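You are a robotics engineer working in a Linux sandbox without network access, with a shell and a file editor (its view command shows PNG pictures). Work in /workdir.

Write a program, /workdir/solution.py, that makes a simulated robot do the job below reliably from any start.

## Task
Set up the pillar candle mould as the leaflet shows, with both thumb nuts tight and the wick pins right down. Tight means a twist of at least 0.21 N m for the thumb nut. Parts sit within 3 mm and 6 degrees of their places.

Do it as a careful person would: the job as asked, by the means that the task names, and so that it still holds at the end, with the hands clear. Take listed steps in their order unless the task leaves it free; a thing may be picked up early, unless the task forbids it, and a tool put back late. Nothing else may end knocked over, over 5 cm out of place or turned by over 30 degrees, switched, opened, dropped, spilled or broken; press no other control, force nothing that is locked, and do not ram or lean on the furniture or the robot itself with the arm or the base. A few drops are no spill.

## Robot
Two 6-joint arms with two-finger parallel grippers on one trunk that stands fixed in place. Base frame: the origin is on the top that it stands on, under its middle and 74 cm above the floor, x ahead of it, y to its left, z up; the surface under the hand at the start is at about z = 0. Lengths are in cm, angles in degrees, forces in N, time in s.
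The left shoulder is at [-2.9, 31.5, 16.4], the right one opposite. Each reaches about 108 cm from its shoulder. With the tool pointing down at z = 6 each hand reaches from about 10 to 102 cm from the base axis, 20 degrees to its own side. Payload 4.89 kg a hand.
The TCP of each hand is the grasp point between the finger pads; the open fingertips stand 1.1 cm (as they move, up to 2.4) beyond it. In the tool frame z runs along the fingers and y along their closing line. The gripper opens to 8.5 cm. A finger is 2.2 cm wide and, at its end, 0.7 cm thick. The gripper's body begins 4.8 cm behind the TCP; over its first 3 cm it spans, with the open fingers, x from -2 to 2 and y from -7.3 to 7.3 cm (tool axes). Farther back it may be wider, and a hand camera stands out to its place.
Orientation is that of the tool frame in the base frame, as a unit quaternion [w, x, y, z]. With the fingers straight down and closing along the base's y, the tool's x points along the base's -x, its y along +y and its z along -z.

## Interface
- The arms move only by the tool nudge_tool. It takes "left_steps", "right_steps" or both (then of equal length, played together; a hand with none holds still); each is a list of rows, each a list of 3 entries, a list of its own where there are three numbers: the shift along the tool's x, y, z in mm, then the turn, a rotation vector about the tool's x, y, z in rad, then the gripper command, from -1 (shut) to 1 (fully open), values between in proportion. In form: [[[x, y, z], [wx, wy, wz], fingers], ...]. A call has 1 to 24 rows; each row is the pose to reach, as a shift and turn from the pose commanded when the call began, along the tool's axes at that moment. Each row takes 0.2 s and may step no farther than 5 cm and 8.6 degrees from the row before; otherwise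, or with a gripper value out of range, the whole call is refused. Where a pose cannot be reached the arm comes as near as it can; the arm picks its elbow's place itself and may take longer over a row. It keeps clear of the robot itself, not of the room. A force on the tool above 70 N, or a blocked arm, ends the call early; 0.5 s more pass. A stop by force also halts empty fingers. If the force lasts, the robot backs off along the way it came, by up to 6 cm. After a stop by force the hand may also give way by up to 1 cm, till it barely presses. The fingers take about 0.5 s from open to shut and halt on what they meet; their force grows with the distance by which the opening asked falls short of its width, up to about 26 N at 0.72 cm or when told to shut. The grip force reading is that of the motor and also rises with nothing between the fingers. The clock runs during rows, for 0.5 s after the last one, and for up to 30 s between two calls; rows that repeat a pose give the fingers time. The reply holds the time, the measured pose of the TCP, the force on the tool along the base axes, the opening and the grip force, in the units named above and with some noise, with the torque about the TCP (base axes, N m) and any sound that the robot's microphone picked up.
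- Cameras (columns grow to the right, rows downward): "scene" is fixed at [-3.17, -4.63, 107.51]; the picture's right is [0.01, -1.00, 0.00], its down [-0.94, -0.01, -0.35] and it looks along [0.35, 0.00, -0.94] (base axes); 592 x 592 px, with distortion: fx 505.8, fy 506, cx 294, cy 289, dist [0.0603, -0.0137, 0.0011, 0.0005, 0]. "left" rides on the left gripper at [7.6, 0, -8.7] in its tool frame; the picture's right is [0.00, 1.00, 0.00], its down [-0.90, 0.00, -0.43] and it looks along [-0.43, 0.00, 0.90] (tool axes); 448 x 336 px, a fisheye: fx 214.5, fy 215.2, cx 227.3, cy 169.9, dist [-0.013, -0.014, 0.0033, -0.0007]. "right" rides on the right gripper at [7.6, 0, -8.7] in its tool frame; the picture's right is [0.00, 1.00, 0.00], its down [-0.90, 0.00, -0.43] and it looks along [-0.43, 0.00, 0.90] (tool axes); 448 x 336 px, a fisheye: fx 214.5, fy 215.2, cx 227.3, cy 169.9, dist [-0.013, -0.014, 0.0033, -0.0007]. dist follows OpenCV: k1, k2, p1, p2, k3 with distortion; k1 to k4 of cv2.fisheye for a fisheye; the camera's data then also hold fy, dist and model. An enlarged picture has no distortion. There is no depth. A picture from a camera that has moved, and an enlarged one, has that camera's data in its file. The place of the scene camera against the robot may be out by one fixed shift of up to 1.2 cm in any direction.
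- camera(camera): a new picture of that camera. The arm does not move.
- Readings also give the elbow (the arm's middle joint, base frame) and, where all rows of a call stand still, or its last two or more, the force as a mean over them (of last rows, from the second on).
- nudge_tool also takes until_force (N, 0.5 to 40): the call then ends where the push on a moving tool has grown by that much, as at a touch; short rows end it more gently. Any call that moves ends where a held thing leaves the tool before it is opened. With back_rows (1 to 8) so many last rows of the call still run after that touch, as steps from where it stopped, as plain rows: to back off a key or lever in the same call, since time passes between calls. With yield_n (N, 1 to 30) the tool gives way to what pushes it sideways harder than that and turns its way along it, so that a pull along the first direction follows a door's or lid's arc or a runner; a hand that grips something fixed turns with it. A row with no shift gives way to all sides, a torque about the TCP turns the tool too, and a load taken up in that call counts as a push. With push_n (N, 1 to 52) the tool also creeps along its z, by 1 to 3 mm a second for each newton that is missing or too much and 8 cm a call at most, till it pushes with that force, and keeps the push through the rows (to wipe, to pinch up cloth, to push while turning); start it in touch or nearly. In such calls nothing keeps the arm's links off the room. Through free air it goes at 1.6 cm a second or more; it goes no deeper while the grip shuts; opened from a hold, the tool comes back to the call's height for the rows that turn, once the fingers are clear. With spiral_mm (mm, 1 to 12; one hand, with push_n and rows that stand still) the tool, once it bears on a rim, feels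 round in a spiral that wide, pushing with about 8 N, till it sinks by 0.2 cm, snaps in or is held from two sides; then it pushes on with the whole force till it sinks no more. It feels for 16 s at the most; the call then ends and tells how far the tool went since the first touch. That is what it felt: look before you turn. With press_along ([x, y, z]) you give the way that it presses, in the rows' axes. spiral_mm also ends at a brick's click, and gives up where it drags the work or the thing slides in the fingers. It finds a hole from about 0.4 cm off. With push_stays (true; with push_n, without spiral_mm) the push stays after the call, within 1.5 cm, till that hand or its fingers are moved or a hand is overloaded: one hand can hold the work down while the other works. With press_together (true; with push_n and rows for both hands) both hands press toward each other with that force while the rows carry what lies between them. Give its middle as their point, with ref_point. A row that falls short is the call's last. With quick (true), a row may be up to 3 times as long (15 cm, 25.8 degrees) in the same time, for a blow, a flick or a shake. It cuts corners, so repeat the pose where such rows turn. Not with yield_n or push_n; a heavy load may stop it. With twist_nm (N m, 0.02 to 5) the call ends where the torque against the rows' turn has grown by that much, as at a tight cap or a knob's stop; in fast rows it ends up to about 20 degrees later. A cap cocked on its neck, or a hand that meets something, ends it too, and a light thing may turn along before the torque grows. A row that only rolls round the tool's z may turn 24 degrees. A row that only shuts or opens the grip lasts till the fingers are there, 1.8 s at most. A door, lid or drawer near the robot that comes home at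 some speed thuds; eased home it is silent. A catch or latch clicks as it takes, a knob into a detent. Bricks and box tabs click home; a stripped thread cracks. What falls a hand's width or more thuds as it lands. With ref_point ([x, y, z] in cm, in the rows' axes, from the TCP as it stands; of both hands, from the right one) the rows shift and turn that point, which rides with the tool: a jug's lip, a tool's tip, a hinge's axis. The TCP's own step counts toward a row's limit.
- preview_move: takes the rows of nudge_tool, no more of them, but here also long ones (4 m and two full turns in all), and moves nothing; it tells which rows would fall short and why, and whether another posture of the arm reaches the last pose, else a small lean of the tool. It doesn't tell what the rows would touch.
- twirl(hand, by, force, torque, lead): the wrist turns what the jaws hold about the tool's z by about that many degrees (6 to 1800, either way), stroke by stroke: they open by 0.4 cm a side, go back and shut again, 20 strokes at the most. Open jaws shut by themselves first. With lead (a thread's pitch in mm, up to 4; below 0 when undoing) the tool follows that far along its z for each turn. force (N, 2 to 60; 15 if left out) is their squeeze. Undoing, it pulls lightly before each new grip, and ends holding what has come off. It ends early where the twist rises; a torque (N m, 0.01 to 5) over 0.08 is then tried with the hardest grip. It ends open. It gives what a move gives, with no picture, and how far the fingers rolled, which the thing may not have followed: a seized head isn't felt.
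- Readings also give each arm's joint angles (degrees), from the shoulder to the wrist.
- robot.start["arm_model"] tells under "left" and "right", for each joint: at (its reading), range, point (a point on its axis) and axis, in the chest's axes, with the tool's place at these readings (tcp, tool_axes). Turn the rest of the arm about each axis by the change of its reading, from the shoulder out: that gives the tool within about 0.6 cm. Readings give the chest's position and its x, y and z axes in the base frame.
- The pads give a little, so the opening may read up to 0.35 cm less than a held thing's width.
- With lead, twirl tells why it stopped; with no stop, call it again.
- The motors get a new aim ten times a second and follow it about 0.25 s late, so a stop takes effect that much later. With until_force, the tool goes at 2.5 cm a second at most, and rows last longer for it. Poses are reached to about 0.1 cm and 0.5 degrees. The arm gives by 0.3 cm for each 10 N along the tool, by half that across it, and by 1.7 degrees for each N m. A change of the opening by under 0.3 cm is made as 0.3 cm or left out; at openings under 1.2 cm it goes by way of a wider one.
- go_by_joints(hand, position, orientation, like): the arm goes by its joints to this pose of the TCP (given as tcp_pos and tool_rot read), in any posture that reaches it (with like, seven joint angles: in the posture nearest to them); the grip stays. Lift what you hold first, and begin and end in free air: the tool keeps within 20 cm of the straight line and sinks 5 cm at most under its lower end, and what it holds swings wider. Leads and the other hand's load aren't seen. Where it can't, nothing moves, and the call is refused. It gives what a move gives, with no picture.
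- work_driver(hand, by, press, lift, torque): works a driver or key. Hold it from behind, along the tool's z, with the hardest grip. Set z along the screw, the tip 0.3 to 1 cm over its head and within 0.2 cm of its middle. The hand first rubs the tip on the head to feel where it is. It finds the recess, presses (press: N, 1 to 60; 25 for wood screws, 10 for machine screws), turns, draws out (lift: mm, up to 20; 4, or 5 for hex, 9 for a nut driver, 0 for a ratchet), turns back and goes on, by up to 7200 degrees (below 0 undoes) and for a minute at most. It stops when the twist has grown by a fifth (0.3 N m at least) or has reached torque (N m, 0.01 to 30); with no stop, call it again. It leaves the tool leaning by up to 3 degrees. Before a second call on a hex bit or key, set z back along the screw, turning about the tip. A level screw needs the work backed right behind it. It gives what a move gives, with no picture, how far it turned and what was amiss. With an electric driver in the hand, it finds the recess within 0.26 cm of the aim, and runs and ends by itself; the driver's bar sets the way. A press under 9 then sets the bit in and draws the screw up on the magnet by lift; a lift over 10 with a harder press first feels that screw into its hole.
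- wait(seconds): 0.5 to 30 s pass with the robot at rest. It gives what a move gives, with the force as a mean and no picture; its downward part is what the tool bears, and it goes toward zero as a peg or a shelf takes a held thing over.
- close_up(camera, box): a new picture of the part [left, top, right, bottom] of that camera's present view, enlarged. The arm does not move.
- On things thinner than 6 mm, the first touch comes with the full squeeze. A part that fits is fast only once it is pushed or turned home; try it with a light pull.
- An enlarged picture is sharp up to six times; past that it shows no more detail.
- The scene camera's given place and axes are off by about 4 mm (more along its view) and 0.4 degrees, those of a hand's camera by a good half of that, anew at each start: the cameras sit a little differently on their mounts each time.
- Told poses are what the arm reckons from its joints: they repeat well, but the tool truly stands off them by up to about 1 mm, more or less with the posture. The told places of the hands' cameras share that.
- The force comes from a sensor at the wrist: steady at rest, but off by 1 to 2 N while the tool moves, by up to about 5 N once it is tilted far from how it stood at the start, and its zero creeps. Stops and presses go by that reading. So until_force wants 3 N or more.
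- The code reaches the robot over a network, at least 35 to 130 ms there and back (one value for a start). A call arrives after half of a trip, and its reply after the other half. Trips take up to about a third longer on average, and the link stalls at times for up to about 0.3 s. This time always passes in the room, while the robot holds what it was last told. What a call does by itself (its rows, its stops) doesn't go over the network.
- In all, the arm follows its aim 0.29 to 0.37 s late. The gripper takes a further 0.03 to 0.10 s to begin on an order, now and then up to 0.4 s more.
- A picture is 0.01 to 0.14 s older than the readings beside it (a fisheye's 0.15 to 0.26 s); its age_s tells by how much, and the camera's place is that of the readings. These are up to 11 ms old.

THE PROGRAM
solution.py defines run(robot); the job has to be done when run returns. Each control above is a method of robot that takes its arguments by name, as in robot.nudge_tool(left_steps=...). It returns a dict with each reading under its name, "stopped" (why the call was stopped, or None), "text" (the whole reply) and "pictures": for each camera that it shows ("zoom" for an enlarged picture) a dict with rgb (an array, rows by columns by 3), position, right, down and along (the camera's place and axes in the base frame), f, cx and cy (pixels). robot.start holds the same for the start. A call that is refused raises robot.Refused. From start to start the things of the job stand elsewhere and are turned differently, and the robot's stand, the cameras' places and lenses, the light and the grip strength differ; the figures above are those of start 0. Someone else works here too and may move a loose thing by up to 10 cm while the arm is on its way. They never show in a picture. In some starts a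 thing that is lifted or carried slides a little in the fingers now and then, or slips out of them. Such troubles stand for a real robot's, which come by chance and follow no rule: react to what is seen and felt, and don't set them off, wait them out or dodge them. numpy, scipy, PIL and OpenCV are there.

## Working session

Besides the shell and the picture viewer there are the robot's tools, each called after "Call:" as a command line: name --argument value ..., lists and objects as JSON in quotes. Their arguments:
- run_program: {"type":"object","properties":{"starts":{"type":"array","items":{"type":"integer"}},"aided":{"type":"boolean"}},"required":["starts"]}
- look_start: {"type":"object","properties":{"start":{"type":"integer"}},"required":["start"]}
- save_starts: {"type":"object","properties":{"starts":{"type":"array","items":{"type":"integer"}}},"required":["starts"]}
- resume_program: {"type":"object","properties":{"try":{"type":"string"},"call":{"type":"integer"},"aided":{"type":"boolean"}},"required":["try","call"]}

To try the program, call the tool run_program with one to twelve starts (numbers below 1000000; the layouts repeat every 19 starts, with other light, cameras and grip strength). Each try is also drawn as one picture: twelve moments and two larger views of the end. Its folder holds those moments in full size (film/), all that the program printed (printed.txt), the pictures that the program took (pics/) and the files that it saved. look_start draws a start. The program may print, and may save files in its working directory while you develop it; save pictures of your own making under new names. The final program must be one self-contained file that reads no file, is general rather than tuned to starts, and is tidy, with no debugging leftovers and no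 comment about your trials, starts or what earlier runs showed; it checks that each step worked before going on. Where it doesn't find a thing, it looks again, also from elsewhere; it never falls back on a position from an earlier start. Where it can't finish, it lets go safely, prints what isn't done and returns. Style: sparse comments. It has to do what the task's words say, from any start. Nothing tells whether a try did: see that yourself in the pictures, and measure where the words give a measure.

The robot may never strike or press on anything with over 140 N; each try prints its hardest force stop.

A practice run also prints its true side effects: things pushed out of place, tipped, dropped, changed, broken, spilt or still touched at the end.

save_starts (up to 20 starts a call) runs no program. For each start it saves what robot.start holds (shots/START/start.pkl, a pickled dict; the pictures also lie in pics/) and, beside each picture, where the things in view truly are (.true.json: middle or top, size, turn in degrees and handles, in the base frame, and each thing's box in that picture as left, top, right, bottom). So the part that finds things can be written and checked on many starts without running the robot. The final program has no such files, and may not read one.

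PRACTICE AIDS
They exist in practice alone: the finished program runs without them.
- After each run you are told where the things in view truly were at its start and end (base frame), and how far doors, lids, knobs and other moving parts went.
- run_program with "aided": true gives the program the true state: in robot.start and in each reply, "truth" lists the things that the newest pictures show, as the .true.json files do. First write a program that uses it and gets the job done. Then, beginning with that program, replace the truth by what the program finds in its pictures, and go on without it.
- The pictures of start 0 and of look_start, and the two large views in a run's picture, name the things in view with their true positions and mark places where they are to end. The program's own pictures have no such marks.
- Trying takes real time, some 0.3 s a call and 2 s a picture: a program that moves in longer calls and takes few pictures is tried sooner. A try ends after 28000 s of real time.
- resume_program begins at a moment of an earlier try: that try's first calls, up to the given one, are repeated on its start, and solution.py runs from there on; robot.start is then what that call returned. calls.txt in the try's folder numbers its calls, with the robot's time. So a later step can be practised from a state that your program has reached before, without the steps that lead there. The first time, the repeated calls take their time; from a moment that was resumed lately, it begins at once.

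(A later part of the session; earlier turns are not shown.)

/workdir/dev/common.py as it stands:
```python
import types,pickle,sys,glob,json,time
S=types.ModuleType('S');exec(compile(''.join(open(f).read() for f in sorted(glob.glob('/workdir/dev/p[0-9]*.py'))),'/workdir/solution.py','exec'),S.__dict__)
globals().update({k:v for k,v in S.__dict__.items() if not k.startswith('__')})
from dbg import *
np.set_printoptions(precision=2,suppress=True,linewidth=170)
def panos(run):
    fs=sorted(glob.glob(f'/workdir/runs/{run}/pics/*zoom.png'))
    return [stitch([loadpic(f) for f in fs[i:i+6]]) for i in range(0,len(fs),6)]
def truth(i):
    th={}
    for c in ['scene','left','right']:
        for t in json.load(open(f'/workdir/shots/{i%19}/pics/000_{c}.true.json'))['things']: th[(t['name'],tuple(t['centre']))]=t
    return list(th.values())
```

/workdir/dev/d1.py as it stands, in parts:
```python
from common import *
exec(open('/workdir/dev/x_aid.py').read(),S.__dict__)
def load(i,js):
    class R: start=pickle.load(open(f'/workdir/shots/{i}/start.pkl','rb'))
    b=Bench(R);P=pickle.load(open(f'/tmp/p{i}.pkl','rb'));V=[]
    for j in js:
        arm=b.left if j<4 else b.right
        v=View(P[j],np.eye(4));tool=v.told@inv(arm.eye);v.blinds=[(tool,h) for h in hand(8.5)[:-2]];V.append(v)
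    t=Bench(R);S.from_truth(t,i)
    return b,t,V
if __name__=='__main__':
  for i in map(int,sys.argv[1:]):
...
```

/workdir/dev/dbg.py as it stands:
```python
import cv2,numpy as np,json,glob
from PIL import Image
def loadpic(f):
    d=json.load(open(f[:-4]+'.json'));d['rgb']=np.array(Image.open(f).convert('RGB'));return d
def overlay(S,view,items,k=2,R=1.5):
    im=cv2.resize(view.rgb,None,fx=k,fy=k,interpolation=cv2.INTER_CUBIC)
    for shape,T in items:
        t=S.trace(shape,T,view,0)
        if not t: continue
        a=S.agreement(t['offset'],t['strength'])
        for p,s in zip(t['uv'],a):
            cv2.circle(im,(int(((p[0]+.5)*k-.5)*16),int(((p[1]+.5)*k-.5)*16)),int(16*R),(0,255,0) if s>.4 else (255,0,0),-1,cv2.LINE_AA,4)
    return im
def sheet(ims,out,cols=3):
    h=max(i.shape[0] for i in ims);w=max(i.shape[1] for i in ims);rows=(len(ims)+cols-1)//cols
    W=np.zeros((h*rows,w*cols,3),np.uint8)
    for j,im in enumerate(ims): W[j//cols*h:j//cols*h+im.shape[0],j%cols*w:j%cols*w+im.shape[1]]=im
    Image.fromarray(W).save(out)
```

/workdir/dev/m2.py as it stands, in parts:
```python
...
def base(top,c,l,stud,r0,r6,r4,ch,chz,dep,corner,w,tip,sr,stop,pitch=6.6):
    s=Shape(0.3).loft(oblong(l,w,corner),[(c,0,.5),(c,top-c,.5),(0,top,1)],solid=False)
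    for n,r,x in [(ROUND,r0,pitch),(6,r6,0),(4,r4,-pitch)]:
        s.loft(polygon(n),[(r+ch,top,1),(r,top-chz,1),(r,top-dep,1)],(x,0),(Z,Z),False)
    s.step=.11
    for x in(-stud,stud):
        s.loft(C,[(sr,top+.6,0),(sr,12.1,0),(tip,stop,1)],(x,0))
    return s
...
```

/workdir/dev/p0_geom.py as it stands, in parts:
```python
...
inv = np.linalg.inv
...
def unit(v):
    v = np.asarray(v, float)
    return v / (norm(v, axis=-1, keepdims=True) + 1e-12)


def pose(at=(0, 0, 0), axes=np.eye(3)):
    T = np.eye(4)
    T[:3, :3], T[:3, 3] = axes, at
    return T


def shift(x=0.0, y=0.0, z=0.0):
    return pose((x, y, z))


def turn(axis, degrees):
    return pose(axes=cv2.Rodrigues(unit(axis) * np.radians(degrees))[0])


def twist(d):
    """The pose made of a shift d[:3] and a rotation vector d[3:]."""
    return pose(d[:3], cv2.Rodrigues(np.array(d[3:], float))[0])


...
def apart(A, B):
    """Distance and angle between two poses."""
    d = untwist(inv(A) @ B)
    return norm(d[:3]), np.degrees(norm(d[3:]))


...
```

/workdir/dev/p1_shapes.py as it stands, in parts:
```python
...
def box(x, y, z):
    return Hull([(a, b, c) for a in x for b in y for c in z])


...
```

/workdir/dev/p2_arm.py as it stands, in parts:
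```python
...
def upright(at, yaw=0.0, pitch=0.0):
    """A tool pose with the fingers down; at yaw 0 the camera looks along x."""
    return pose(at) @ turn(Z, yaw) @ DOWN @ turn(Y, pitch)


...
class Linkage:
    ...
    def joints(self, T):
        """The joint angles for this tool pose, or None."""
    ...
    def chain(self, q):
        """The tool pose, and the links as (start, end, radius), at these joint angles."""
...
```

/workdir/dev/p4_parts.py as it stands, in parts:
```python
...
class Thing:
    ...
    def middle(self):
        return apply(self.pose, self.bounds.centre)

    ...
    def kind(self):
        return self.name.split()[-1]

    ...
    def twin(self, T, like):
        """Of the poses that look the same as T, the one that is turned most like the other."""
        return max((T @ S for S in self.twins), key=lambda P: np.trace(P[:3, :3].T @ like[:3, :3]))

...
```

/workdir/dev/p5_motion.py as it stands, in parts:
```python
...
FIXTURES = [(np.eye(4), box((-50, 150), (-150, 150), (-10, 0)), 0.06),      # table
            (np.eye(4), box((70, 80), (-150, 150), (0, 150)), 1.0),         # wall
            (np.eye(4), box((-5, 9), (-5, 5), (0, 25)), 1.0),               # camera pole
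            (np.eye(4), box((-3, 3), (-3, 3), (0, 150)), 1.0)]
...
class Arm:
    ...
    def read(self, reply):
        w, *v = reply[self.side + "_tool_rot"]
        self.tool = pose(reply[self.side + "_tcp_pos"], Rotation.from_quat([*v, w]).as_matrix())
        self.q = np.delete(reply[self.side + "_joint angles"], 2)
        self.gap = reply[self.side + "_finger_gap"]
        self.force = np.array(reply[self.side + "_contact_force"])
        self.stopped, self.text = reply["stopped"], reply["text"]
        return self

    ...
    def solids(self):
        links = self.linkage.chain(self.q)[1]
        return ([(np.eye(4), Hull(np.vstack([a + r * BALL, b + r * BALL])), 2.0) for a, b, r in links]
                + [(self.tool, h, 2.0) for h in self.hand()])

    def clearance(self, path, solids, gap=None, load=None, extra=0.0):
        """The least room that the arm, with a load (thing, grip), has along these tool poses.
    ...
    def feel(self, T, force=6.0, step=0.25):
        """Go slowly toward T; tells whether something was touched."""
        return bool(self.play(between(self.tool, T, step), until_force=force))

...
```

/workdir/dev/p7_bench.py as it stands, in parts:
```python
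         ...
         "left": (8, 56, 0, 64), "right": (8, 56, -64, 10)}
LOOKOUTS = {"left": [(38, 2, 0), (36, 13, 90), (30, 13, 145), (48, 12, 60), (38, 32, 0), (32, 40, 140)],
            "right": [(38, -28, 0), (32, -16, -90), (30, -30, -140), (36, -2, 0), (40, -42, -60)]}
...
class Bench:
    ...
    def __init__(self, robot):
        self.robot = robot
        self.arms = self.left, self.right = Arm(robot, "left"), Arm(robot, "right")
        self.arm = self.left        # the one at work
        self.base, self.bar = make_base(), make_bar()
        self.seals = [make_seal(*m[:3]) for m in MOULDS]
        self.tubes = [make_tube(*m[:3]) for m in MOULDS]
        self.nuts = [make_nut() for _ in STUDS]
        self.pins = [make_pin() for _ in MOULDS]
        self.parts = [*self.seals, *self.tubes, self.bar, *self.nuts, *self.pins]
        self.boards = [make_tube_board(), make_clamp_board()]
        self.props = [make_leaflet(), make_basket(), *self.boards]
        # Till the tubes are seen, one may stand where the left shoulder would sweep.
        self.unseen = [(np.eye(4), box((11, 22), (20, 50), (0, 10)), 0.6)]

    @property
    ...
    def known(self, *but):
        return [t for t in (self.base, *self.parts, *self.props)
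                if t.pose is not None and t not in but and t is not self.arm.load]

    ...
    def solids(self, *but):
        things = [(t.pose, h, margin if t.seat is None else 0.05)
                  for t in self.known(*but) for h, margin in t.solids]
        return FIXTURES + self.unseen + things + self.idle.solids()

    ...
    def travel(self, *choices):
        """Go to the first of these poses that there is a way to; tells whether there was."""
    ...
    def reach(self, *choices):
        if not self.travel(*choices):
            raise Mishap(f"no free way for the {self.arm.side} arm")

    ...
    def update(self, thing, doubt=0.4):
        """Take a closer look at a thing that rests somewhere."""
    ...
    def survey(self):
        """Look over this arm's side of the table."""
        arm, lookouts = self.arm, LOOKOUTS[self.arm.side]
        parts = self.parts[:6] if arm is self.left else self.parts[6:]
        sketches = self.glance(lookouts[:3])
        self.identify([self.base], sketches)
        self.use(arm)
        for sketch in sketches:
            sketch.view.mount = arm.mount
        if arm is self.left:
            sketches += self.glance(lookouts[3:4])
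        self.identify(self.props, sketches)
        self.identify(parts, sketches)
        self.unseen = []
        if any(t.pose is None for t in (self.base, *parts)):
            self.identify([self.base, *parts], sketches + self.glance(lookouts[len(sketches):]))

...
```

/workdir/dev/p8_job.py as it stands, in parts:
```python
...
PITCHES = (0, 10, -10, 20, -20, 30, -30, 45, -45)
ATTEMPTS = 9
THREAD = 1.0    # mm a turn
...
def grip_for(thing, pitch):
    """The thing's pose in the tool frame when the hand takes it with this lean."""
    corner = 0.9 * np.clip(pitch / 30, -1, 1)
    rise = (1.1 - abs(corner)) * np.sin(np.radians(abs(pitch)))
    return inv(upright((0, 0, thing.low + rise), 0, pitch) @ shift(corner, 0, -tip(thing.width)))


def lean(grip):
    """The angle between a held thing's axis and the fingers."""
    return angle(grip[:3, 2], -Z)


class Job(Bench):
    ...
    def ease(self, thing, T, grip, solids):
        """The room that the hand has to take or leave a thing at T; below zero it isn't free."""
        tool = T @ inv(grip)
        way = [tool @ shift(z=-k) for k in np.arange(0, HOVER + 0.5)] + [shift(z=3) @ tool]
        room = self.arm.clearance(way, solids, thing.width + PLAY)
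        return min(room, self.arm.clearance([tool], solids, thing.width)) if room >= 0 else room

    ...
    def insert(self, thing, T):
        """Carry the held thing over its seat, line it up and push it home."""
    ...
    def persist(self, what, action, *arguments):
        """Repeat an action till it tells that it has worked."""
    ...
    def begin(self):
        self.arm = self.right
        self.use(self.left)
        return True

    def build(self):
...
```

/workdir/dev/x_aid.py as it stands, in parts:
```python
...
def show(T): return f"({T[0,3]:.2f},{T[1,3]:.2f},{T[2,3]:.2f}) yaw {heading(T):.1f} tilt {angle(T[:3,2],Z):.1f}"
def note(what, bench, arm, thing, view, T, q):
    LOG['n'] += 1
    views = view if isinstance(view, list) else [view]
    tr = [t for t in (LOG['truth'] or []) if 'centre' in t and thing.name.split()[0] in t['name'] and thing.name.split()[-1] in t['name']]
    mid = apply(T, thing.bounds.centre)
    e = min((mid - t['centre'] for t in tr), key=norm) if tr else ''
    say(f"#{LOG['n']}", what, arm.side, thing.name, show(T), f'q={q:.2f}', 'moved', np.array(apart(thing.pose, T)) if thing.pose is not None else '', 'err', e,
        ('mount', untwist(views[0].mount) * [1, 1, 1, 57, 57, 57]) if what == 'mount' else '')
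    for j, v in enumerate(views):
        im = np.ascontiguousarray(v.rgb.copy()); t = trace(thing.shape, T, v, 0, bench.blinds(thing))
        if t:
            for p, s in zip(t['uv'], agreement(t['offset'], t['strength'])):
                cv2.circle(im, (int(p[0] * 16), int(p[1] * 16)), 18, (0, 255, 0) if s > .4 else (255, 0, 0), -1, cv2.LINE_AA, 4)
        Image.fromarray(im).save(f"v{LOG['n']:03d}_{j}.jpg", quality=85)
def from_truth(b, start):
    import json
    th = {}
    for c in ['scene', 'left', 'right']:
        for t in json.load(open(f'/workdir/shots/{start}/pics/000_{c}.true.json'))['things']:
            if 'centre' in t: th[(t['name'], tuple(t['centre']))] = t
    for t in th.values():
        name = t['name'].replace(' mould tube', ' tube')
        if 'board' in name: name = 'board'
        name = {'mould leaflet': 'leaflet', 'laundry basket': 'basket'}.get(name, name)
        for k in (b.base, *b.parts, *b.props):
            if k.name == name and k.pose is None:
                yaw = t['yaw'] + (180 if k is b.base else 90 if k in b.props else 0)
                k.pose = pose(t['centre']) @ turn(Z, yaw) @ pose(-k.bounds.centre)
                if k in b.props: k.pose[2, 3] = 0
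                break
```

```bash
cd /workdir/dev; wc -l p*.py; cat > mock.py <<'E'
from common import *
exec(open('/workdir/dev/x_aid.py').read().split('def note(')[0]+'def from_truth('+open('/workdir/dev/x_aid.py').read().split('def from_truth(')[1],S.__dict__)
def true_poses(i,job,rng=None):
    P={};th=[t for t in truth(i) if 'size' in t]
    names={'mould leaflet':'leaflet','laundry basket':'basket'}
    for t in th:
        name=names.get(t['name'],t['name'].replace(' mould tube',' tube'))
        for k in (job.base,*job.parts,*job.props):
            if k.name==name and k not in P:
                yaw=t['yaw']+(180 if k is job.base else 90 if k in job.props else 0);R=turn(Z,yaw);tl=t.get('tilt',0)
                P[k]=pose(t['centre'])@R@pose(-k.bounds.centre)
                if k in job.props or k is job.base:P[k][2,3]=0
                if tl>5:P[k]=(t,tl)
                break
    if job.boards[1] not in P: P[job.boards[1]]=pose(P[job.bar][:3,3]*[1,1,0]-[0,8,0])
    if job.boards[0] not in P:
        c=P[job.boards[1]][:3,3];P[job.boards[0]]=pose((c[0],c[1]+57,0))
    for k,v in P.items():
        if isinstance(v,tuple):
            t,tl=v;c=np.array(t['centre'])
            if k.kind=='tube': R=turn(Z,np.random.default_rng(i+SEED).uniform(0,180))@turn(X,90)
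            else:
                d=c[:2]-P[job.boards[0]][:2,3];d=np.array([np.sign(d[0]),0,0]) if abs(d[0])-14>abs(d[1])-12 else np.array([0,np.sign(d[1]),0])
                R=turn(np.cross(Z,d),tl)
            P[k]=pose(c)@R@pose(-k.bounds.centre)
    for k in job.props[:2]:
        if k not in P:P[k]=pose((60,0,0) if k.name=='leaflet' else (62,42,0))
    return P
class Robot:
    class Refused(Exception):pass
    def __init__(s,i):
        s.start=pickle.load(open(f'/workdir/shots/{i}/start.pkl','rb'));s.r={k:v for k,v in s.start.items()};s.t=0
    def nudge_tool(s,**k):
        j=s.job;a=j.arm;rows=k[a.side+'_steps'];last=np.eye(4)
        for d,w,g in rows:
            T=twist(np.r_[np.array(d)/10,w]);x=apart(last,T);assert x[0]<=5 and x[1]<=8.6,x;last=T
        T=a.tool@last;s.t+=.2*len(rows)+.5
        if 'until_force' in k and a.load: T=shift(z=.4)@T
        if 'until_force' in k and a.opening==0 and not a.load: T=shift(z=.4)@T
        q=a.linkage.joints(T)
        if q is None: print('   unreachable',T[:3,3]);q=a.q
        x=Rotation.from_matrix(T[:3,:3]).as_quat()
        s.r.update({a.side+'_tcp_pos':T[:3,3].tolist(),a.side+'_tool_rot':[x[3],*x[:3]],a.side+'_joint angles':np.insert(q,2,0),a.side+'_finger_gap':a.load.width if a.load else a.opening})
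        if a.load:s.P[a.load]=T@a.grip
        return s.r
    def wait(s,**k):s.t+=.5;return s.r
    def twirl(s,**k):return dict(s.r,stopped='the twist torque asked')
class M(Job):
    def watch(s,t,*a,**k):
        return t.twin(s.robot.P[t],t.pose) if t.seat is None and t.fold<30 and not t.flips else t.pose,.8
    def review(s,t):pass
    def regard(s):pass
    def glance(s,L,height=33):
        r=[1 for x,y,yaw in L if s.travel(upright((x,y,height),yaw))]
        if len(r)<len(L):s.o.append(f'views{len(r)}/{len(L)}')
        class K: view=types.SimpleNamespace()
        return [K for _ in r]
    def identify(s,things,sk,area=None):
        for t in things:
            if t.pose is None:t.pose=s.robot.P[t]
    def calibrate(s):
        at=np.r_[s.base.pose[:2,3].clip((24,-12),(38,10)),24]
        for yaw in (0,100,-100):s.reach(upright(at,yaw*s.arm.linkage.sign))
        s.arm.calibrated=True
    def take(s,t,T,g):
        s.o.append(f'{s.arm.side[0].upper()}:{t.name[:2]}{t.kind[:2]}'+(f'/{lean(g):.0f}' if lean(g)>1 else ''));Job.take(s,t,T,g)
    def set_down(s):
        t=s.arm.load;Job.set_down(s);s.o.append(f'>({t.middle[0]:.0f},{t.middle[1]:.0f})')
SEED=int(os.environ.get('SEED',0)) if (os:=__import__('os')) else 0
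if __name__=='__main__':
  for i in map(int,sys.argv[1:]):
    r=Robot(i);j=r.job=M(r);r.P=true_poses(i,j);j.o=[];t0=time.time()
    try:j.build();j.persist('end',j.finish)
    except Stuck as e:print('STUCK',e)
    print(i,f'cpu {time.time()-t0:.0f} t {r.t:.0f}',' '.join(j.o),flush=True)
E
(timeout 550 python3 mock.py 0 1 2 3 4 5 6 7 8 9 > /tmp/o1 2>&1 & timeout 550 python3 mock.py 10 11 12 13 14 15 16 17 18 > /tmp/o2 2>&1; wait); cat /tmp/o1 /tmp/o2 | uniq -c | cut -c5-260
```

```text
   73 p0_geom.py
  110 p1_shapes.py
   92 p2_arm.py
  191 p3_vision.py
  151 p4_parts.py
  184 p5_motion.py
  140 p6_find.py
  207 p7_bench.py
  359 p8_job.py
 1507 total
  6 placing the round seal: no free way for the left arm
  1    unreachable [38.68 -3.19 63.56]
  1 placing the round seal: no free way for the left arm
  1    unreachable [38.68 -3.19 68.56]
  1 placing the round seal: no free way for the left arm
  1    unreachable [38.68 -3.19 73.56]
  1 placing the round seal: no free way for the left arm
  1 STUCK placing the round seal
  1 0 cpu 0 t 17 views0/3
  5 placing the round seal: no free way for the left arm
  1    unreachable [38.64 -4.1  62.87]
  1 placing the round seal: no free way for the left arm
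  1    unreachable [38.64 -4.1  67.87]
  1 placing the round seal: no free way for the left arm
  1    unreachable [38.64 -4.1  72.87]
  1 placing the round seal: no free way for the left arm
  1    unreachable [38.64 -4.1  77.87]
  1 placing the round seal: no free way for the left arm
  1 STUCK placing the round seal
  1 1 cpu 0 t 19 views0/3
  5 placing the round seal: no free way for the left arm
  1    unreachable [38.44 -5.65 60.19]
  1 placing the round seal: no free way for the left arm
  1    unreachable [38.44 -5.65 65.19]
  1 placing the round seal: no free way for the left arm
  1    unreachable [38.44 -5.65 70.19]
  1 placing the round seal: no free way for the left arm
  1    unreachable [38.44 -5.65 75.19]
  1 placing the round seal: no free way for the left arm
  1 STUCK placing the round seal
  1 2 cpu 0 t 20 views0/3
  8 placing the round seal: no free way for the left arm
  1    unreachable [45.91 42.2  72.53]
  1 placing the round seal: no free way for the left arm
  1 STUCK placing the round seal
  1 3 cpu 0 t 19 views0/3
  4 placing the round seal: no free way for the left arm
  1    unreachable [46.81 -7.96 56.34]
  1 placing the round seal: no free way for the left arm
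  1    unreachable [46.81 -7.96 61.34]
  1 placing the round seal: no free way for the left arm
  1    unreachable [46.81 -7.96 66.34]
  1 placing the round seal: no free way for the left arm
  1    unreachable [46.81 -7.96 71.34]
  1 placing the round seal: no free way for the left arm
  1    unreachable [46.81 -7.96 76.34]
  1 placing the round seal: no free way for the left arm
  1 STUCK placing the round seal
  1 4 cpu 0 t 18 views0/3
  5 placing the round seal: no free way for the left arm
  1    unreachable [38.68 -3.48 60.9 ]
  1 placing the round seal: no free way for the left arm
  1    unreachable [38.68 -3.48 65.9 ]
  1 placing the round seal: no free way for the left arm
  1    unreachable [38.68 -3.48 70.9 ]
  1 placing the round seal: no free way for the left arm
  1    unreachable [38.68 -3.48 75.9 ]
  1 placing the round seal: no free way for the left arm
  1 STUCK placing the round seal
  1 5 cpu 0 t 20 views0/3
  6 making room: no free way for the right arm
  1    unreachable [ 65.33 -28.19  60.04]
  1 making room: no free way for the right arm
  1    unreachable [ 65.33 -28.19  65.04]
  1 making room: no free way for the right arm
  1    unreachable [ 65.33 -28.19  70.04]
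  1 making room: no free way for the right arm
  1 STUCK making room
  1 6 cpu 4 t 17 
  6 placing the round seal: no free way for the left arm
  1    unreachable [38.38 -6.14 62.56]
  1 placing the round seal: no free way for the left arm
  1    unreachable [38.38 -6.14 67.56]
  1 placing the round seal: no free way for the left arm
  1    unreachable [38.38 -6.14 72.56]
  1 placing the round seal: no free way for the left arm
  1 STUCK placing the round seal
  1 7 cpu 0 t 19 views0/3
  6 placing the round seal: no free way for the left arm
  1    unreachable [38.71 -3.16 64.35]
  1 placing the round seal: no free way for the left arm
  1    unreachable [38.71 -3.16 69.35]
  1 placing the round seal: no free way for the left arm
  1    unreachable [38.71 -3.16 74.35]
  1 placing the round seal: no free way for the left arm
  1 STUCK placing the round seal
  1 8 cpu 0 t 19 views0/3
  6 placing the round seal: no free way for the left arm
  1    unreachable [47.4  -1.7  57.16]
  1 placing the round seal: no free way for the left arm
  1    unreachable [47.4  -1.7  62.16]
  1 placing the round seal: no free way for the left arm
  1    unreachable [47.4  -1.7  67.16]
  1 placing the round seal: no free way for the left arm
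  1 STUCK placing the round seal
  1 9 cpu 0 t 19 views0/3
  4 placing the round seal: no free way for the left arm
  1    unreachable [56.06 -0.33 55.35]
  1 placing the round seal: no free way for the left arm
  1    unreachable [56.06 -0.33 60.35]
  1 placing the round seal: no free way for the left arm
  1    unreachable [56.06 -0.33 65.35]
  1 placing the round seal: no free way for the left arm
  1    unreachable [56.06 -0.33 70.35]
  1 placing the round seal: no free way for the left arm
  1    unreachable [56.06 -0.33 75.35]
  1 placing the round seal: no free way for the left arm
  1 STUCK placing the round seal
  1 10 cpu 0 t 19 views0/3
  5 placing the round seal: no free way for the left arm
  1    unreachable [38.78 -3.18 61.25]
  1 placing the round seal: no free way for the left arm
  1    unreachable [38.78 -3.18 66.25]
  1 placing the round seal: no free way for the left arm
  1    unreachable [38.78 -3.18 71.25]
  1 placing the round seal: no free way for the left arm
  1    unreachable [38.78 -3.18 76.25]
  1 placing the round seal: no free way for the left arm
  1 STUCK placing the round seal
  1 11 cpu 0 t 20 views0/3
  6 placing the round seal: no free way for the left arm
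  1    unreachable [47.45 -2.39 58.65]
  1 placing the round seal: no free way for the left arm
  1    unreachable [47.45 -2.39 63.65]
  1 placing the round seal: no free way for the left arm
  1    unreachable [47.45 -2.39 68.65]
  1 placing the round seal: no free way for the left arm
  1 STUCK placing the round seal
  1 12 cpu 0 t 19 views0/3
  4 placing the round seal: no free way for the left arm
  1    unreachable [55.86 -5.24 51.34]
  1 placing the round seal: no free way for the left arm
  1    unreachable [55.86 -5.24 56.34]
  1 placing the round seal: no free way for the left arm
  1    unreachable [55.86 -5.24 61.34]
  1 placing the round seal: no free way for the left arm
  1    unreachable [55.86 -5.24 66.34]
  1 placing the round seal: no free way for the left arm
  1    unreachable [55.86 -5.24 71.34]
  1 placing the round seal: no free way for the left arm
  1 STUCK placing the round seal
  1 13 cpu 0 t 19 views0/3
  5 placing the round seal: no free way for the left arm
  1    unreachable [38.1  -7.45 62.31]
  1 placing the round seal: no free way for the left arm
  1    unreachable [38.1  -7.45 67.31]
  1 placing the round seal: no free way for the left arm
  1    unreachable [38.1  -7.45 72.31]
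  1 placing the round seal: no free way for the left arm
  1    unreachable [38.1  -7.45 77.31]
  1 placing the round seal: no free way for the left arm
  1 STUCK placing the round seal
  1 14 cpu 0 t 19 views0/3
  6 placing the round seal: no free way for the left arm
  1    unreachable [38.22 -6.53 61.78]
  1 placing the round seal: no free way for the left arm
  1    unreachable [38.22 -6.53 66.78]
  1 placing the round seal: no free way for the left arm
  1    unreachable [38.22 -6.53 71.78]
  1 placing the round seal: no free way for the left arm
  1 STUCK placing the round seal
  1 15 cpu 0 t 20 views0/3
  5 placing the round seal: no free way for the left arm
  1    unreachable [38.55 -5.32 62.27]
  1 placing the round seal: no free way for the left arm
  1    unreachable [38.55 -5.32 67.27]
  1 placing the round seal: no free way for the left arm
  1    unreachable [38.55 -5.32 72.27]
  1 placing the round seal: no free way for the left arm
  1    unreachable [38.55 -5.32 77.27]
  1 placing the round seal: no free way for the left arm
  1 STUCK placing the round seal
  1 16 cpu 0 t 18 views0/3
  6 placing the round seal: no free way for the left arm
  1    unreachable [46.6  -9.09 57.64]
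  1 placing the round seal: no free way for the left arm
  1    unreachable [46.6  -9.09 62.64]
  1 placing the round seal: no free way for the left arm
  1    unreachable [46.6  -9.09 67.64]
  1 placing the round seal: no free way for the left arm
  1 STUCK placing the round seal
  1 17 cpu 0 t 20 views0/3
  6 placing the round seal: no free way for the left arm
  1    unreachable [38.48 -4.69 60.45]
  1 placing the round seal: no free way for the left arm
  1    unreachable [38.48 -4.69 65.45]
  1 placing the round seal: no free way for the left arm
  1    unreachable [38.48 -4.69 70.45]
  1 placing the round seal: no free way for the left arm
  1 STUCK placing the round seal
  1 18 cpu 0 t 19 views0/3
```

```bash
cd /workdir/dev; cat > t2.py <<'E'
from mock import *
r=Robot(0);j=M(r);L=j.left
print('start',L.clearance([L.tool],j.unseen),L.clearance([L.tool],FIXTURES),L.clearance([L.tool],j.right.solids()))
for p in [(13,27),(14,24),(15,18),(19,37),(19,40),(18,46)]:
    t=j.tubes[0];so=[(pose((*p,0 if p[0]<19 else 1.4)),h,m) for h,m in t.solids]
    print(p,[(j1,round(L.clearance([L.linkage.chain([j1,0,90,90,90,j1])[0]],so),1)) for j1 in (40,20,10,0,-10,-20,-30,-45,-60)])
for x,y,yaw in LOOKOUTS['left']:
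    T=upright((x,y,33),yaw);print((x,y,yaw),L.linkage.joints(T),round(L.clearance([T],j.unseen),1),round(L.clearance([T],FIXTURES),1))
print(L.linkage.chain([0,0,90,90,90,0])[1][:4])
E
python3 t2.py 2>&1 | cut -c1-260 | head -30
```

```text
start -4.666666666666669 3.0 3.0
(13, 27) [(40, 3.0), (20, np.float64(0.0)), (10, np.float64(-2.2)), (0, np.float64(-2.2)), (-10, np.float64(-2.2)), (-20, np.float64(-2.2)), (-30, np.float64(-2.2)), (-45, np.float64(-2.2)), (-60, np.float64(-2.2))]
(14, 24) [(40, 3.0), (20, 3.0), (10, np.float64(-0.7)), (0, np.float64(-2.2)), (-10, np.float64(-2.2)), (-20, np.float64(-2.2)), (-30, np.float64(-2.2)), (-45, np.float64(-2.2)), (-60, np.float64(0.1))]
(15, 18) [(40, 3.0), (20, 3.0), (10, 3.0), (0, np.float64(2.9)), (-10, np.float64(0.7)), (-20, np.float64(-0.1)), (-30, np.float64(0.6)), (-45, 3.0), (-60, 3.0)]
(19, 37) [(40, 3.0), (20, 3.0), (10, 3.0), (0, np.float64(2.2)), (-10, np.float64(0.4)), (-20, np.float64(-2.0)), (-30, np.float64(-4.5)), (-45, np.float64(-4.5)), (-60, np.float64(-4.5))]
(19, 40) [(40, np.float64(2.4)), (20, np.float64(2.4)), (10, np.float64(2.4)), (0, np.float64(2.2)), (-10, np.float64(1.3)), (-20, np.float64(-0.3)), (-30, np.float64(-2.4)), (-45, np.float64(-4.5)), (-60, np.float64(-4.5))]
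(18, 46) [(40, np.float64(1.6)), (20, np.float64(1.6)), (10, np.float64(1.6)), (0, np.float64(1.6)), (-10, np.float64(1.6)), (-20, np.float64(1.6)), (-30, np.float64(1.2)), (-45, np.float64(-0.5)), (-60, np.float64(-2.2))]
(38, 2, 0) [36.17  0.38 92.1  92.48 90.   36.17] -4.7 3.0
(36, 13, 90) [ 25.29 -13.16 104.01  90.85  90.   115.29] -4.7 3.0
(30, 13, 145) None -inf -inf
(48, 12, 60) [20.49  0.93 91.55 92.48 90.   80.49] -4.7 3.0
(38, 32, 0) [ -6.2  -25.62 112.    86.37  90.    -6.2 ] -4.7 3.0
(32, 40, 140) [-26.51 -37.95 117.24  79.29  90.   113.49] -4.7 3.0
[(array([ 5.99, 42.  ,  0.  ]), array([ 5.99, 42.  , 16.4 ]), 7.0), (array([ 5.99, 42.  , 16.4 ]), array([ 5.99, 28.  , 16.4 ]), 8.6), (array([ 5.99, 28.2 , 16.4 ]), array([ 5.99, 28.2 , 58.9 ]), 6.0), (array([ 5.99, 26.  , 58.9 ]), array([ 5.99, 42.  , 58.9 ]
```

```bash
cd /workdir/dev; python3 - <<'E'
s=open('p7_bench.py').read()
s=s.replace('''        # Till the tubes are seen, one may stand where the left shoulder would sweep.
        self.unseen = [(np.eye(4), box((11, 22), (20, 50), (0, 10)), 0.6)]
''','').replace('FIXTURES + self.unseen + things','FIXTURES + things').replace("        self.unseen = []\n","")
s=s.replace('''LOOKOUTS = {"left": [(38, 2, 0), (36, 13, 90), (30, 13, 145), (48, 12, 60),''','''# The first four on the left keep that arm's shoulder from sweeping over the table.
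LOOKOUTS = {"left": [(38, 2, 0), (36, 13, 90), (30, 14, 135), (48, 11, 60),''')
open('p7_bench.py','w').write(s)
s=open('p5_motion.py').read()
s=s.replace("box((70, 80)","box((72, 80)")
open('p5_motion.py','w').write(s)
E
sed -i 's/^ATTEMPTS = 9/ATTEMPTS = 9/' p8_job.py
cat > runmock.sh <<'E'
cd /workdir/dev
(timeout 560 python3 mock.py 0 1 2 3 4 5 6 7 8 9 > /tmp/o1 2>&1 & timeout 560 python3 mock.py 10 11 12 13 14 15 16 17 18 > /tmp/o2 2>&1; wait); cat /tmp/o1 /tmp/o2 | grep -v unreach | uniq -c | cut -c7-250 | head -70
E
bash runmock.sh
```

```text
7 placing the hexagonal seal: the hands can't get at the hexagonal seal
1 STUCK placing the hexagonal seal
1 0 cpu 5 t 202 L:rose/10 L:sqtu >(36,50) L:sqse/20 >(46,14)
1 1 cpu 5 t 523 L:rose/10 L:hese L:sqse L:rotu L:hetu L:sqtu/45 >(34,50) L:sqtu R:clba R:thnu/10 R:thnu R:wipi R:wipi R:wipi
1 2 cpu 6 t 543 L:rotu/20 >(36,46) L:rose L:hese L:sqse L:rotu L:hetu L:sqtu R:clba R:thnu/20 R:thnu R:wipi/10 R:wipi R:wipi
9 starting the thumb nut: no room round the thumb nut
1 STUCK starting the thumb nut
1 3 cpu 6 t 359 L:rotu/20 >(24,14) L:rose/20 L:hese L:sqse/10 L:rotu L:hetu L:sqtu R:clba R:thnu/20 R:thnu
1 4 cpu 5 t 541 L:rotu/30 >(34,50) L:rose/10 L:hese L:sqse L:rotu L:hetu L:sqtu R:clba R:thnu R:thnu R:wipi R:wipi R:wipi
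9 placing the square tube: the hands can't get at the square tube
1 STUCK placing the square tube
1 5 cpu 4 t 312 L:rotu/45 >(42,4) L:rose/30 L:hese L:sqse/10 L:rotu L:hetu
9 placing the round seal: no free way for the left arm
1 STUCK placing the round seal
1 6 cpu 15 t 47 L:rotu/45 L:rotu/45 L:rotu/45 L:rotu/45 L:rotu/45 L:rotu/45 L:rotu/45 L:rotu/45 L:rotu/45
9 placing the square tube: the hands can't get at the square tube
1 STUCK placing the square tube
1 7 cpu 5 t 308 L:rose/20 L:hese L:sqse/10 L:rotu/30 L:hetu
9 starting the thumb nut: no room round the thumb nut
1 STUCK starting the thumb nut
1 8 cpu 5 t 353 L:rotu/20 >(36,48) L:rose L:hese/30 L:sqse/10 L:rotu L:hetu L:sqtu R:clba R:thnu/20 R:thnu
1 9 cpu 7 t 554 L:rotu/30 >(40,-6) L:rose/20 L:hese L:sqse/10 L:rotu L:hetu L:sqtu R:clba R:thnu/10 R:thnu R:wipi R:wipi R:wipi
1 10 cpu 6 t 529 L:rotu >(24,16) L:rose/30 L:hese L:sqse L:rotu L:hetu L:sqtu/30 R:clba R:thnu R:thnu R:wipi R:wipi R:wipi
1 11 cpu 6 t 545 L:rotu/20 >(36,42) L:rose L:hese L:sqse/10 L:rotu L:hetu L:sqtu R:clba R:thnu R:thnu R:wipi R:wipi R:wipi
1 12 cpu 5 t 529 L:rotu/20 >(48,12) L:rose/10 L:hese L:sqse L:rotu L:hetu L:sqtu/30 R:clba R:thnu R:thnu R:wipi R:wipi R:wipi
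1 13 cpu 5 t 526 L:rotu/10 >(36,44) L:rose L:hese L:sqse L:rotu L:hetu L:sqtu R:clba R:thnu/10 R:thnu R:wipi R:wipi R:wipi
9 placing the round tube: the hands can't get at the round tube
1 STUCK placing the round tube
1 14 cpu 5 t 245 L:rose/10 L:hese/10 L:sqse
1 15 cpu 6 t 578 L:rose L:hese L:sqtu >(34,50) L:sqse L:rotu/45 >(48,8) L:rotu L:hetu L:sqtu R:clba R:thnu R:thnu R:wipi R:wipi R:wipi
9 placing the round tube: the hands can't get at the round tube
1 STUCK placing the round tube
1 16 cpu 17 t 158 L:rose/45 >(30,16) L:rose/10 L:hese L:sqse views0/3 views0/3 views0/3 views0/3 views0/3 views0/3 views0/3 views0/3
1 17 cpu 4 t 507 L:rose L:hese L:sqse L:rotu L:hetu L:sqtu R:clba R:thnu R:thnu R:wipi R:wipi R:wipi
1 18 cpu 5 t 528 L:rotu >(36,48) L:rose/20 L:hese L:sqse L:rotu L:hetu L:sqtu R:clba R:thnu R:thnu R:wipi R:wipi R:wipi
```

```bash
cd /workdir/dev; cat > t3.py <<'E'
from common import *
ims=[]
def draw(im,proj,k):
    for x,y,z in [((-5,9),(-5,5),(0,25))]:
        for a in x:
            for b in y:
                p=proj(np.array([[a,b,h] for h in range(0,26,5)],float))*k
                cv2.polylines(im,[p.astype(np.int32)],False,(255,0,0),1)
                for q in p: cv2.circle(im,tuple(q.astype(int)),2,(255,255,0),-1)
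for i,box_ in [(0,(200,380,360,540)),(16,(430,130,590,290)),(15,(432,280,592,440)),(10,(0,300,200,500)),(4,(0,280,200,480)),(9,(100,370,260,530))]:
    p=loadpic(f'/workdir/shots/{i}/pics/000_scene.png')
    R=np.c_[p['right'],p['down'],p['along']]
    K=np.array([[p['f'],0,p['cx']],[0,p['fy'],p['cy']],[0,0,1]])
    k=440/(box_[2]-box_[0])
    im=cv2.resize(p['rgb'][box_[1]:box_[3],box_[0]:box_[2]],(440,440),interpolation=cv2.INTER_CUBIC)
    im=(255*(im/255)**.6).astype(np.uint8)
    draw(im,lambda P:cv2.projectPoints((P-p['position'])@R,np.zeros(3),np.zeros(3),K,np.array(p['dist']))[0][:,0]-box_[:2],k)
    ims.append(im)
sheet(ims,'/tmp/a.png',3)
E
python3 t3.py
cat > why.py <<'E'
from mock import *
def why(j,t,place,pitches=PITCHES):
    names=['table','wall','pole','pole2']+[k.name for k in j.known(t) for _ in k.solids]
    for p in pitches:
        g=grip_for(t,p);so=j.solids(t);res=[]
        for S_ in t.twins:
            T=place@S_;tool=T@inv(g)
            if tool[2,2]<-.45 and j.arm.linkage.joints(tool) is not None: res.append((j.ease(t,T,g,so),T))
        if not res: print('   ',p,'no ik');continue
        r,T=max(res,key=lambda x:x[0])
        own=j.ease(t,T,g,[])
        print('   ',p,len(res),round(r,1),'own',round(own,1),[(names[i] if i<len(names) else 'arm',round(e,1)) for i,s in enumerate(so) if own>=0 and (e:=float(j.ease(t,T,g,[s])))<0])
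if __name__=='__main__':
  for a in sys.argv[1:]:
    i,k=map(int,a.split(':'));r=Robot(i);j=r.job=M(r);r.P=true_poses(i,j);j.o=[];j.begin()
    for t,T in r.P.items():
        if t not in j.parts or j.parts.index(t)>=k:t.pose=T
    t=j.parts[k];print(i,t.name,t.middle,'axis',t.pose[:3,2],'basket',j.props[1].middle);why(j,t,t.pose)
E
python3 why.py 0:1 5:5 7:5 14:3 16:3 6:3 2>&1 | cut -c1-200
```

```text
0 hexagonal seal [47.6 40.6  2.3] axis [0. 0. 1.] basket [62.  42.   6.5]
    0 6 -2.6 own 3.0 [('basket', -2.6), ('basket', -1.5)]
    10 6 -1.6 own 3.0 [('basket', -1.6)]
    -10 6 -1.6 own 3.0 [('basket', -1.6)]
    20 6 -0.5 own 3.0 [('basket', -0.5)]
    -20 6 -0.5 own 3.0 [('square tube', -0.3), ('basket', -0.5)]
    30 6 -1.7 own 3.0 [('square tube', -0.9), ('basket', -1.7)]
    -30 6 -0.0 own 3.0 [('basket', -0.0)]
    45 5 -5.9 own 3.0 [('basket', -5.9), ('basket', -3.5)]
    -45 5 -5.9 own 3.0 [('basket', -5.9), ('basket', -3.5)]
5 square tube [41.8 49.8  2.2] axis [0.57 0.82 0.  ] basket [62.  42.   6.5]
    0 no ik
    10 no ik
    -10 no ik
    20 no ik
    -20 no ik
    30 1 -inf own -inf []
    -30 2 -6.0 own 3.0 [('basket', -6.0), ('basket', -1.9)]
    45 1 -inf own -inf []
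    -45 1 -6.0 own 3.0 [('basket', -6.0), ('basket', -1.9)]
7 square tube [31.2 11.5  2.2] axis [0.92 0.38 0.  ] basket [62.  42.   6.5]
    0 no ik
    10 no ik
    -10 no ik
    20 no ik
    -20 no ik
    30 2 -32.0 own 3.0 [('table', -32.0), ('leaflet', -7.9), ('tube board', -14.1)]
    -30 2 -7.9 own 3.0 [('leaflet', -7.9)]
    45 2 -3.0 own 3.0 [('leaflet', -3.0)]
    -45 2 -0.9 own 3.0 [('leaflet', -0.9)]
14 round tube [16.9 29.9  2.5] axis [0.51 0.86 0.  ] basket [62.  42.   6.5]
    0 no ik
    10 no ik
    -10 no ik
    20 no ik
    -20 no ik
    30 8 -27.8 own 1.7 [('table', -27.8), ('pole', -6.2), ('pole2', -4.2)]
    -30 10 -4.5 own -4.5 []
    45 13 -0.0 own 2.1 [('pole', -0.0)]
    -45 14 -0.5 own -0.5 []
16 round tube [15.2 53.7  2.5] axis [0.98 0.21 0.  ] basket [62.  42.   6.5]
    0 no ik
    10 no ik
    -10 no ik
    20 no ik
    -20 no ik
    30 4 -27.8 own 2.5 [('table', -27.8), ('hexagonal tube', -3.2), ('square tube', -0.9)]
    -30 5 -3.2 own 1.5 [('hexagonal tube', -3.2), ('square tube', -0.9)]
    45 12 -3.2 own 3.0 [('hexagonal tube', -2.1), ('square tube', -3.2)]
    -45 13 -3.2 own 1.7 [('hexagonal tube', -2.1), ('square tube', -3.2)]
6 round tube [18.1 46.1  4.3] axis [0. 0. 1.] basket [62.  42.   6.5]
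    0 no ik
    10 7 -7.3 own -4.5 []
    -10 7 -7.3 own -3.6 []
    20 14 -2.3 own -2.3 []
    -20 12 -2.3 own -2.3 []
    30 17 -0.3 own -0.3 []
    -30 12 -0.3 own -0.3 []
    45 20 1.5 own 1.5 []
    -45 12 1.5 own 1.5 []
```

View /tmp/a.png

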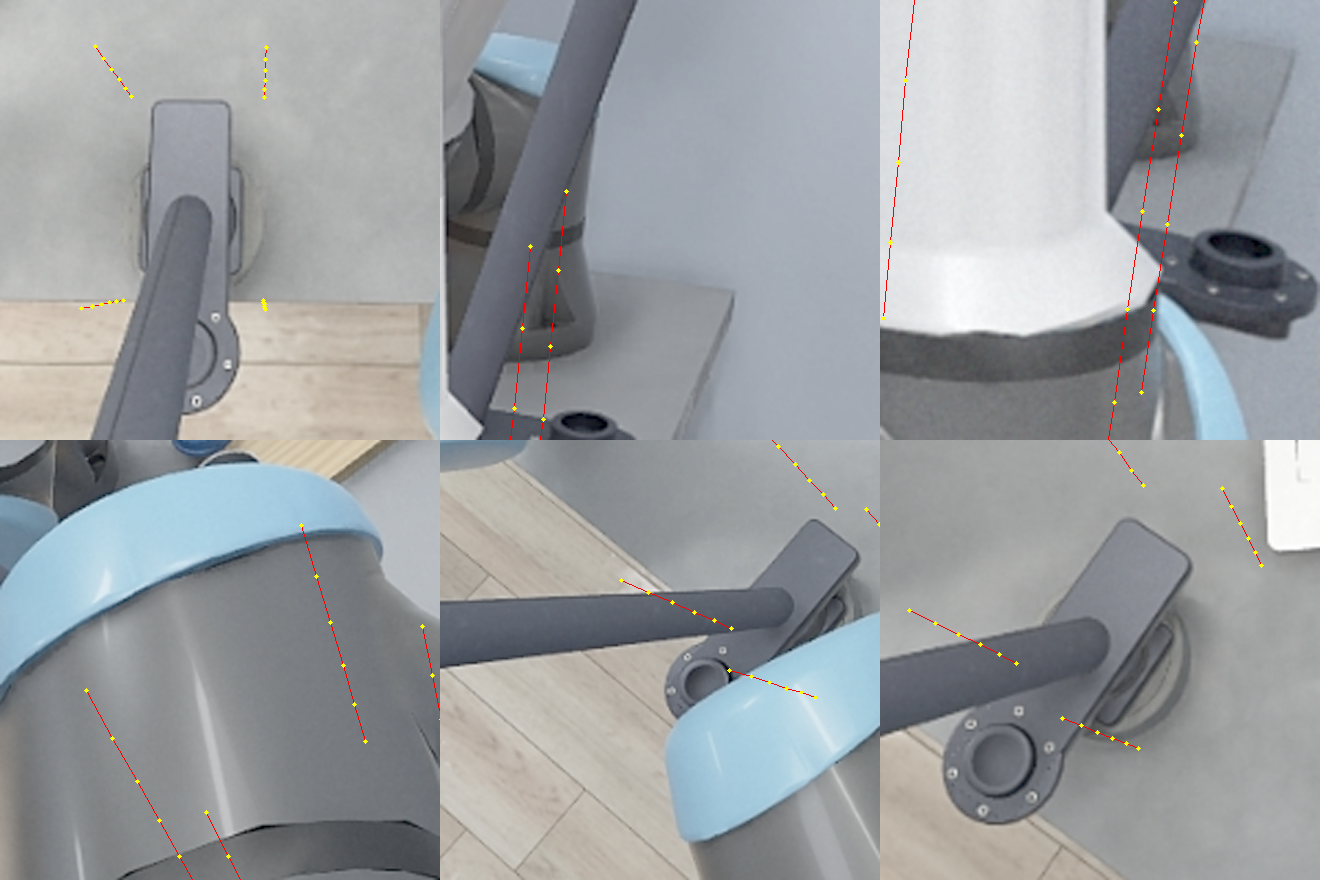

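```bash
cd /workdir/dev; cat > t4.py <<'E'
from common import *
def ray(i,box_,uv):
    p=loadpic(f'/workdir/shots/{i}/pics/000_scene.png');R=np.c_[p['right'],p['down'],p['along']]
    K=np.array([[p['f'],0,p['cx']],[0,p['fy'],p['cy']],[0,0,1]])
    u=np.array(uv)*(box_[2]-box_[0])/440+box_[:2]
    n=cv2.undistortPoints(u[None,None].astype(float),K,np.array(p['dist']))[0,0]
    return np.array(p['position']),unit(R@np.r_[n,1])
B={0:(200,380,360,540),9:(100,370,260,530),4:(0,280,200,480),16:(430,130,590,290),15:(432,280,592,440)}
def tri(d):
    A=np.zeros((3,3));b=np.zeros(3)
    for i,uv in d.items():
        o,r=ray(i,B[i],uv);M_=np.eye(3)-np.outer(r,r);A+=M_;b+=M_@o
    return np.linalg.solve(A,b)
print(tri({0:(152,101),9:(248,78),4:(374,79)}),tri({0:(230,101),9:(312,122),4:(420,116)}),tri({0:(190,215),9:(212,200),4:(335,168)}),tri({0:(195,352),9:(122,322),4:(265,241),15:(355,245),16:(143,422)}))
for uv in [(32,400),(170,0)]:
    o,r=ray(16,B[16],uv);print(o+r*(-o[1]/r[1]))
E
python3 t4.py; python3 - <<'E'
import sys;sys.path.insert(0,'/workdir/dev')
from common import *
for i in range(19):
    print(i,[(t['name'][:4],t['centre'][:2],t['yaw'],t['size']) for t in truth(i) if t['name'] in('laundry basket','mould leaflet')],[(t['name'][:3],t['centre'],t['yaw']) for t in truth(i) if t.get('tilt',0)>80])
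E
```

```text
[6.76 2.43 9.98] [ 6.67 -2.86 10.93] [-0.53 -0.41 11.2 ] [-8.38 -0.52 12.16]
[-1.49  0.   12.83]
[-7.07  0.   37.9 ]
0 [('moul', [62.2, -1.9], -91.0, [42.0, 19.3, 26.5])] []
1 [('moul', [57.2, 1.0], -93.0, [42.0, 19.3, 26.5])] [('squ', [29.9, 49.6, 2.2], -172.0)]
2 [('moul', [57.5, -8.2], -92.0, [42.0, 19.3, 26.5])] []
3 [('laun', [58.6, 41.5], -90.0, [29.0, 22.0, 9.0])] []
4 [('moul', [61.6, -8.1], -91.0, [42.0, 19.3, 26.5])] []
5 [('moul', [56.9, -6.1], -89.0, [42.0, 19.3, 26.5])] [('squ', [41.8, 49.8, 2.2], -142.0)]
6 [('moul', [62.3, 9.1], -90.0, [42.0, 19.3, 26.5])] []
7 [('moul', [56.1, 1.9], -90.0, [42.0, 19.3, 26.5])] [('rou', [23.5, 48.4, 2.5], -179.0), ('squ', [31.2, 11.5, 2.2], -167.0)]
8 [('moul', [57.5, -7.9], -90.0, [42.0, 19.3, 26.5])] []
9 [('moul', [56.9, -3.7], -92.0, [42.0, 19.3, 26.5])] []
10 [('moul', [56.9, 3.6], -88.0, [42.0, 19.3, 26.5])] [('squ', [32.8, 54.8, 2.2], 166.0)]
11 [('moul', [62.0, -7.7], -91.0, [42.0, 19.3, 26.5])] []
12 [('moul', [62.0, 4.2], -90.0, [42.0, 19.3, 26.5])] [('squ', [47.5, 49.1, 2.2], 113.0)]
13 [('moul', [61.3, -7.3], -93.0, [42.0, 19.3, 26.5])] []
14 [('moul', [61.7, -4.0], -88.0, [42.0, 19.3, 26.5])] [('rou', [16.9, 29.9, 2.5], -89.0), ('squ', [35.3, 44.4, 2.2], 159.0)]
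15 [('moul', [62.8, -2.6], -90.0, [42.0, 19.3, 26.5])] [('rou', [15.6, 30.2, 2.5], -71.0)]
16 [('moul', [57.9, 4.6], -88.0, [42.0, 19.3, 26.5])] [('rou', [15.2, 53.7, 2.5], 21.0)]
17 [('moul', [62.3, -7.0], -89.0, [42.0, 19.3, 26.5])] []
18 [('moul', [62.9, -1.2], -91.0, [42.0, 19.3, 26.5])] []
```

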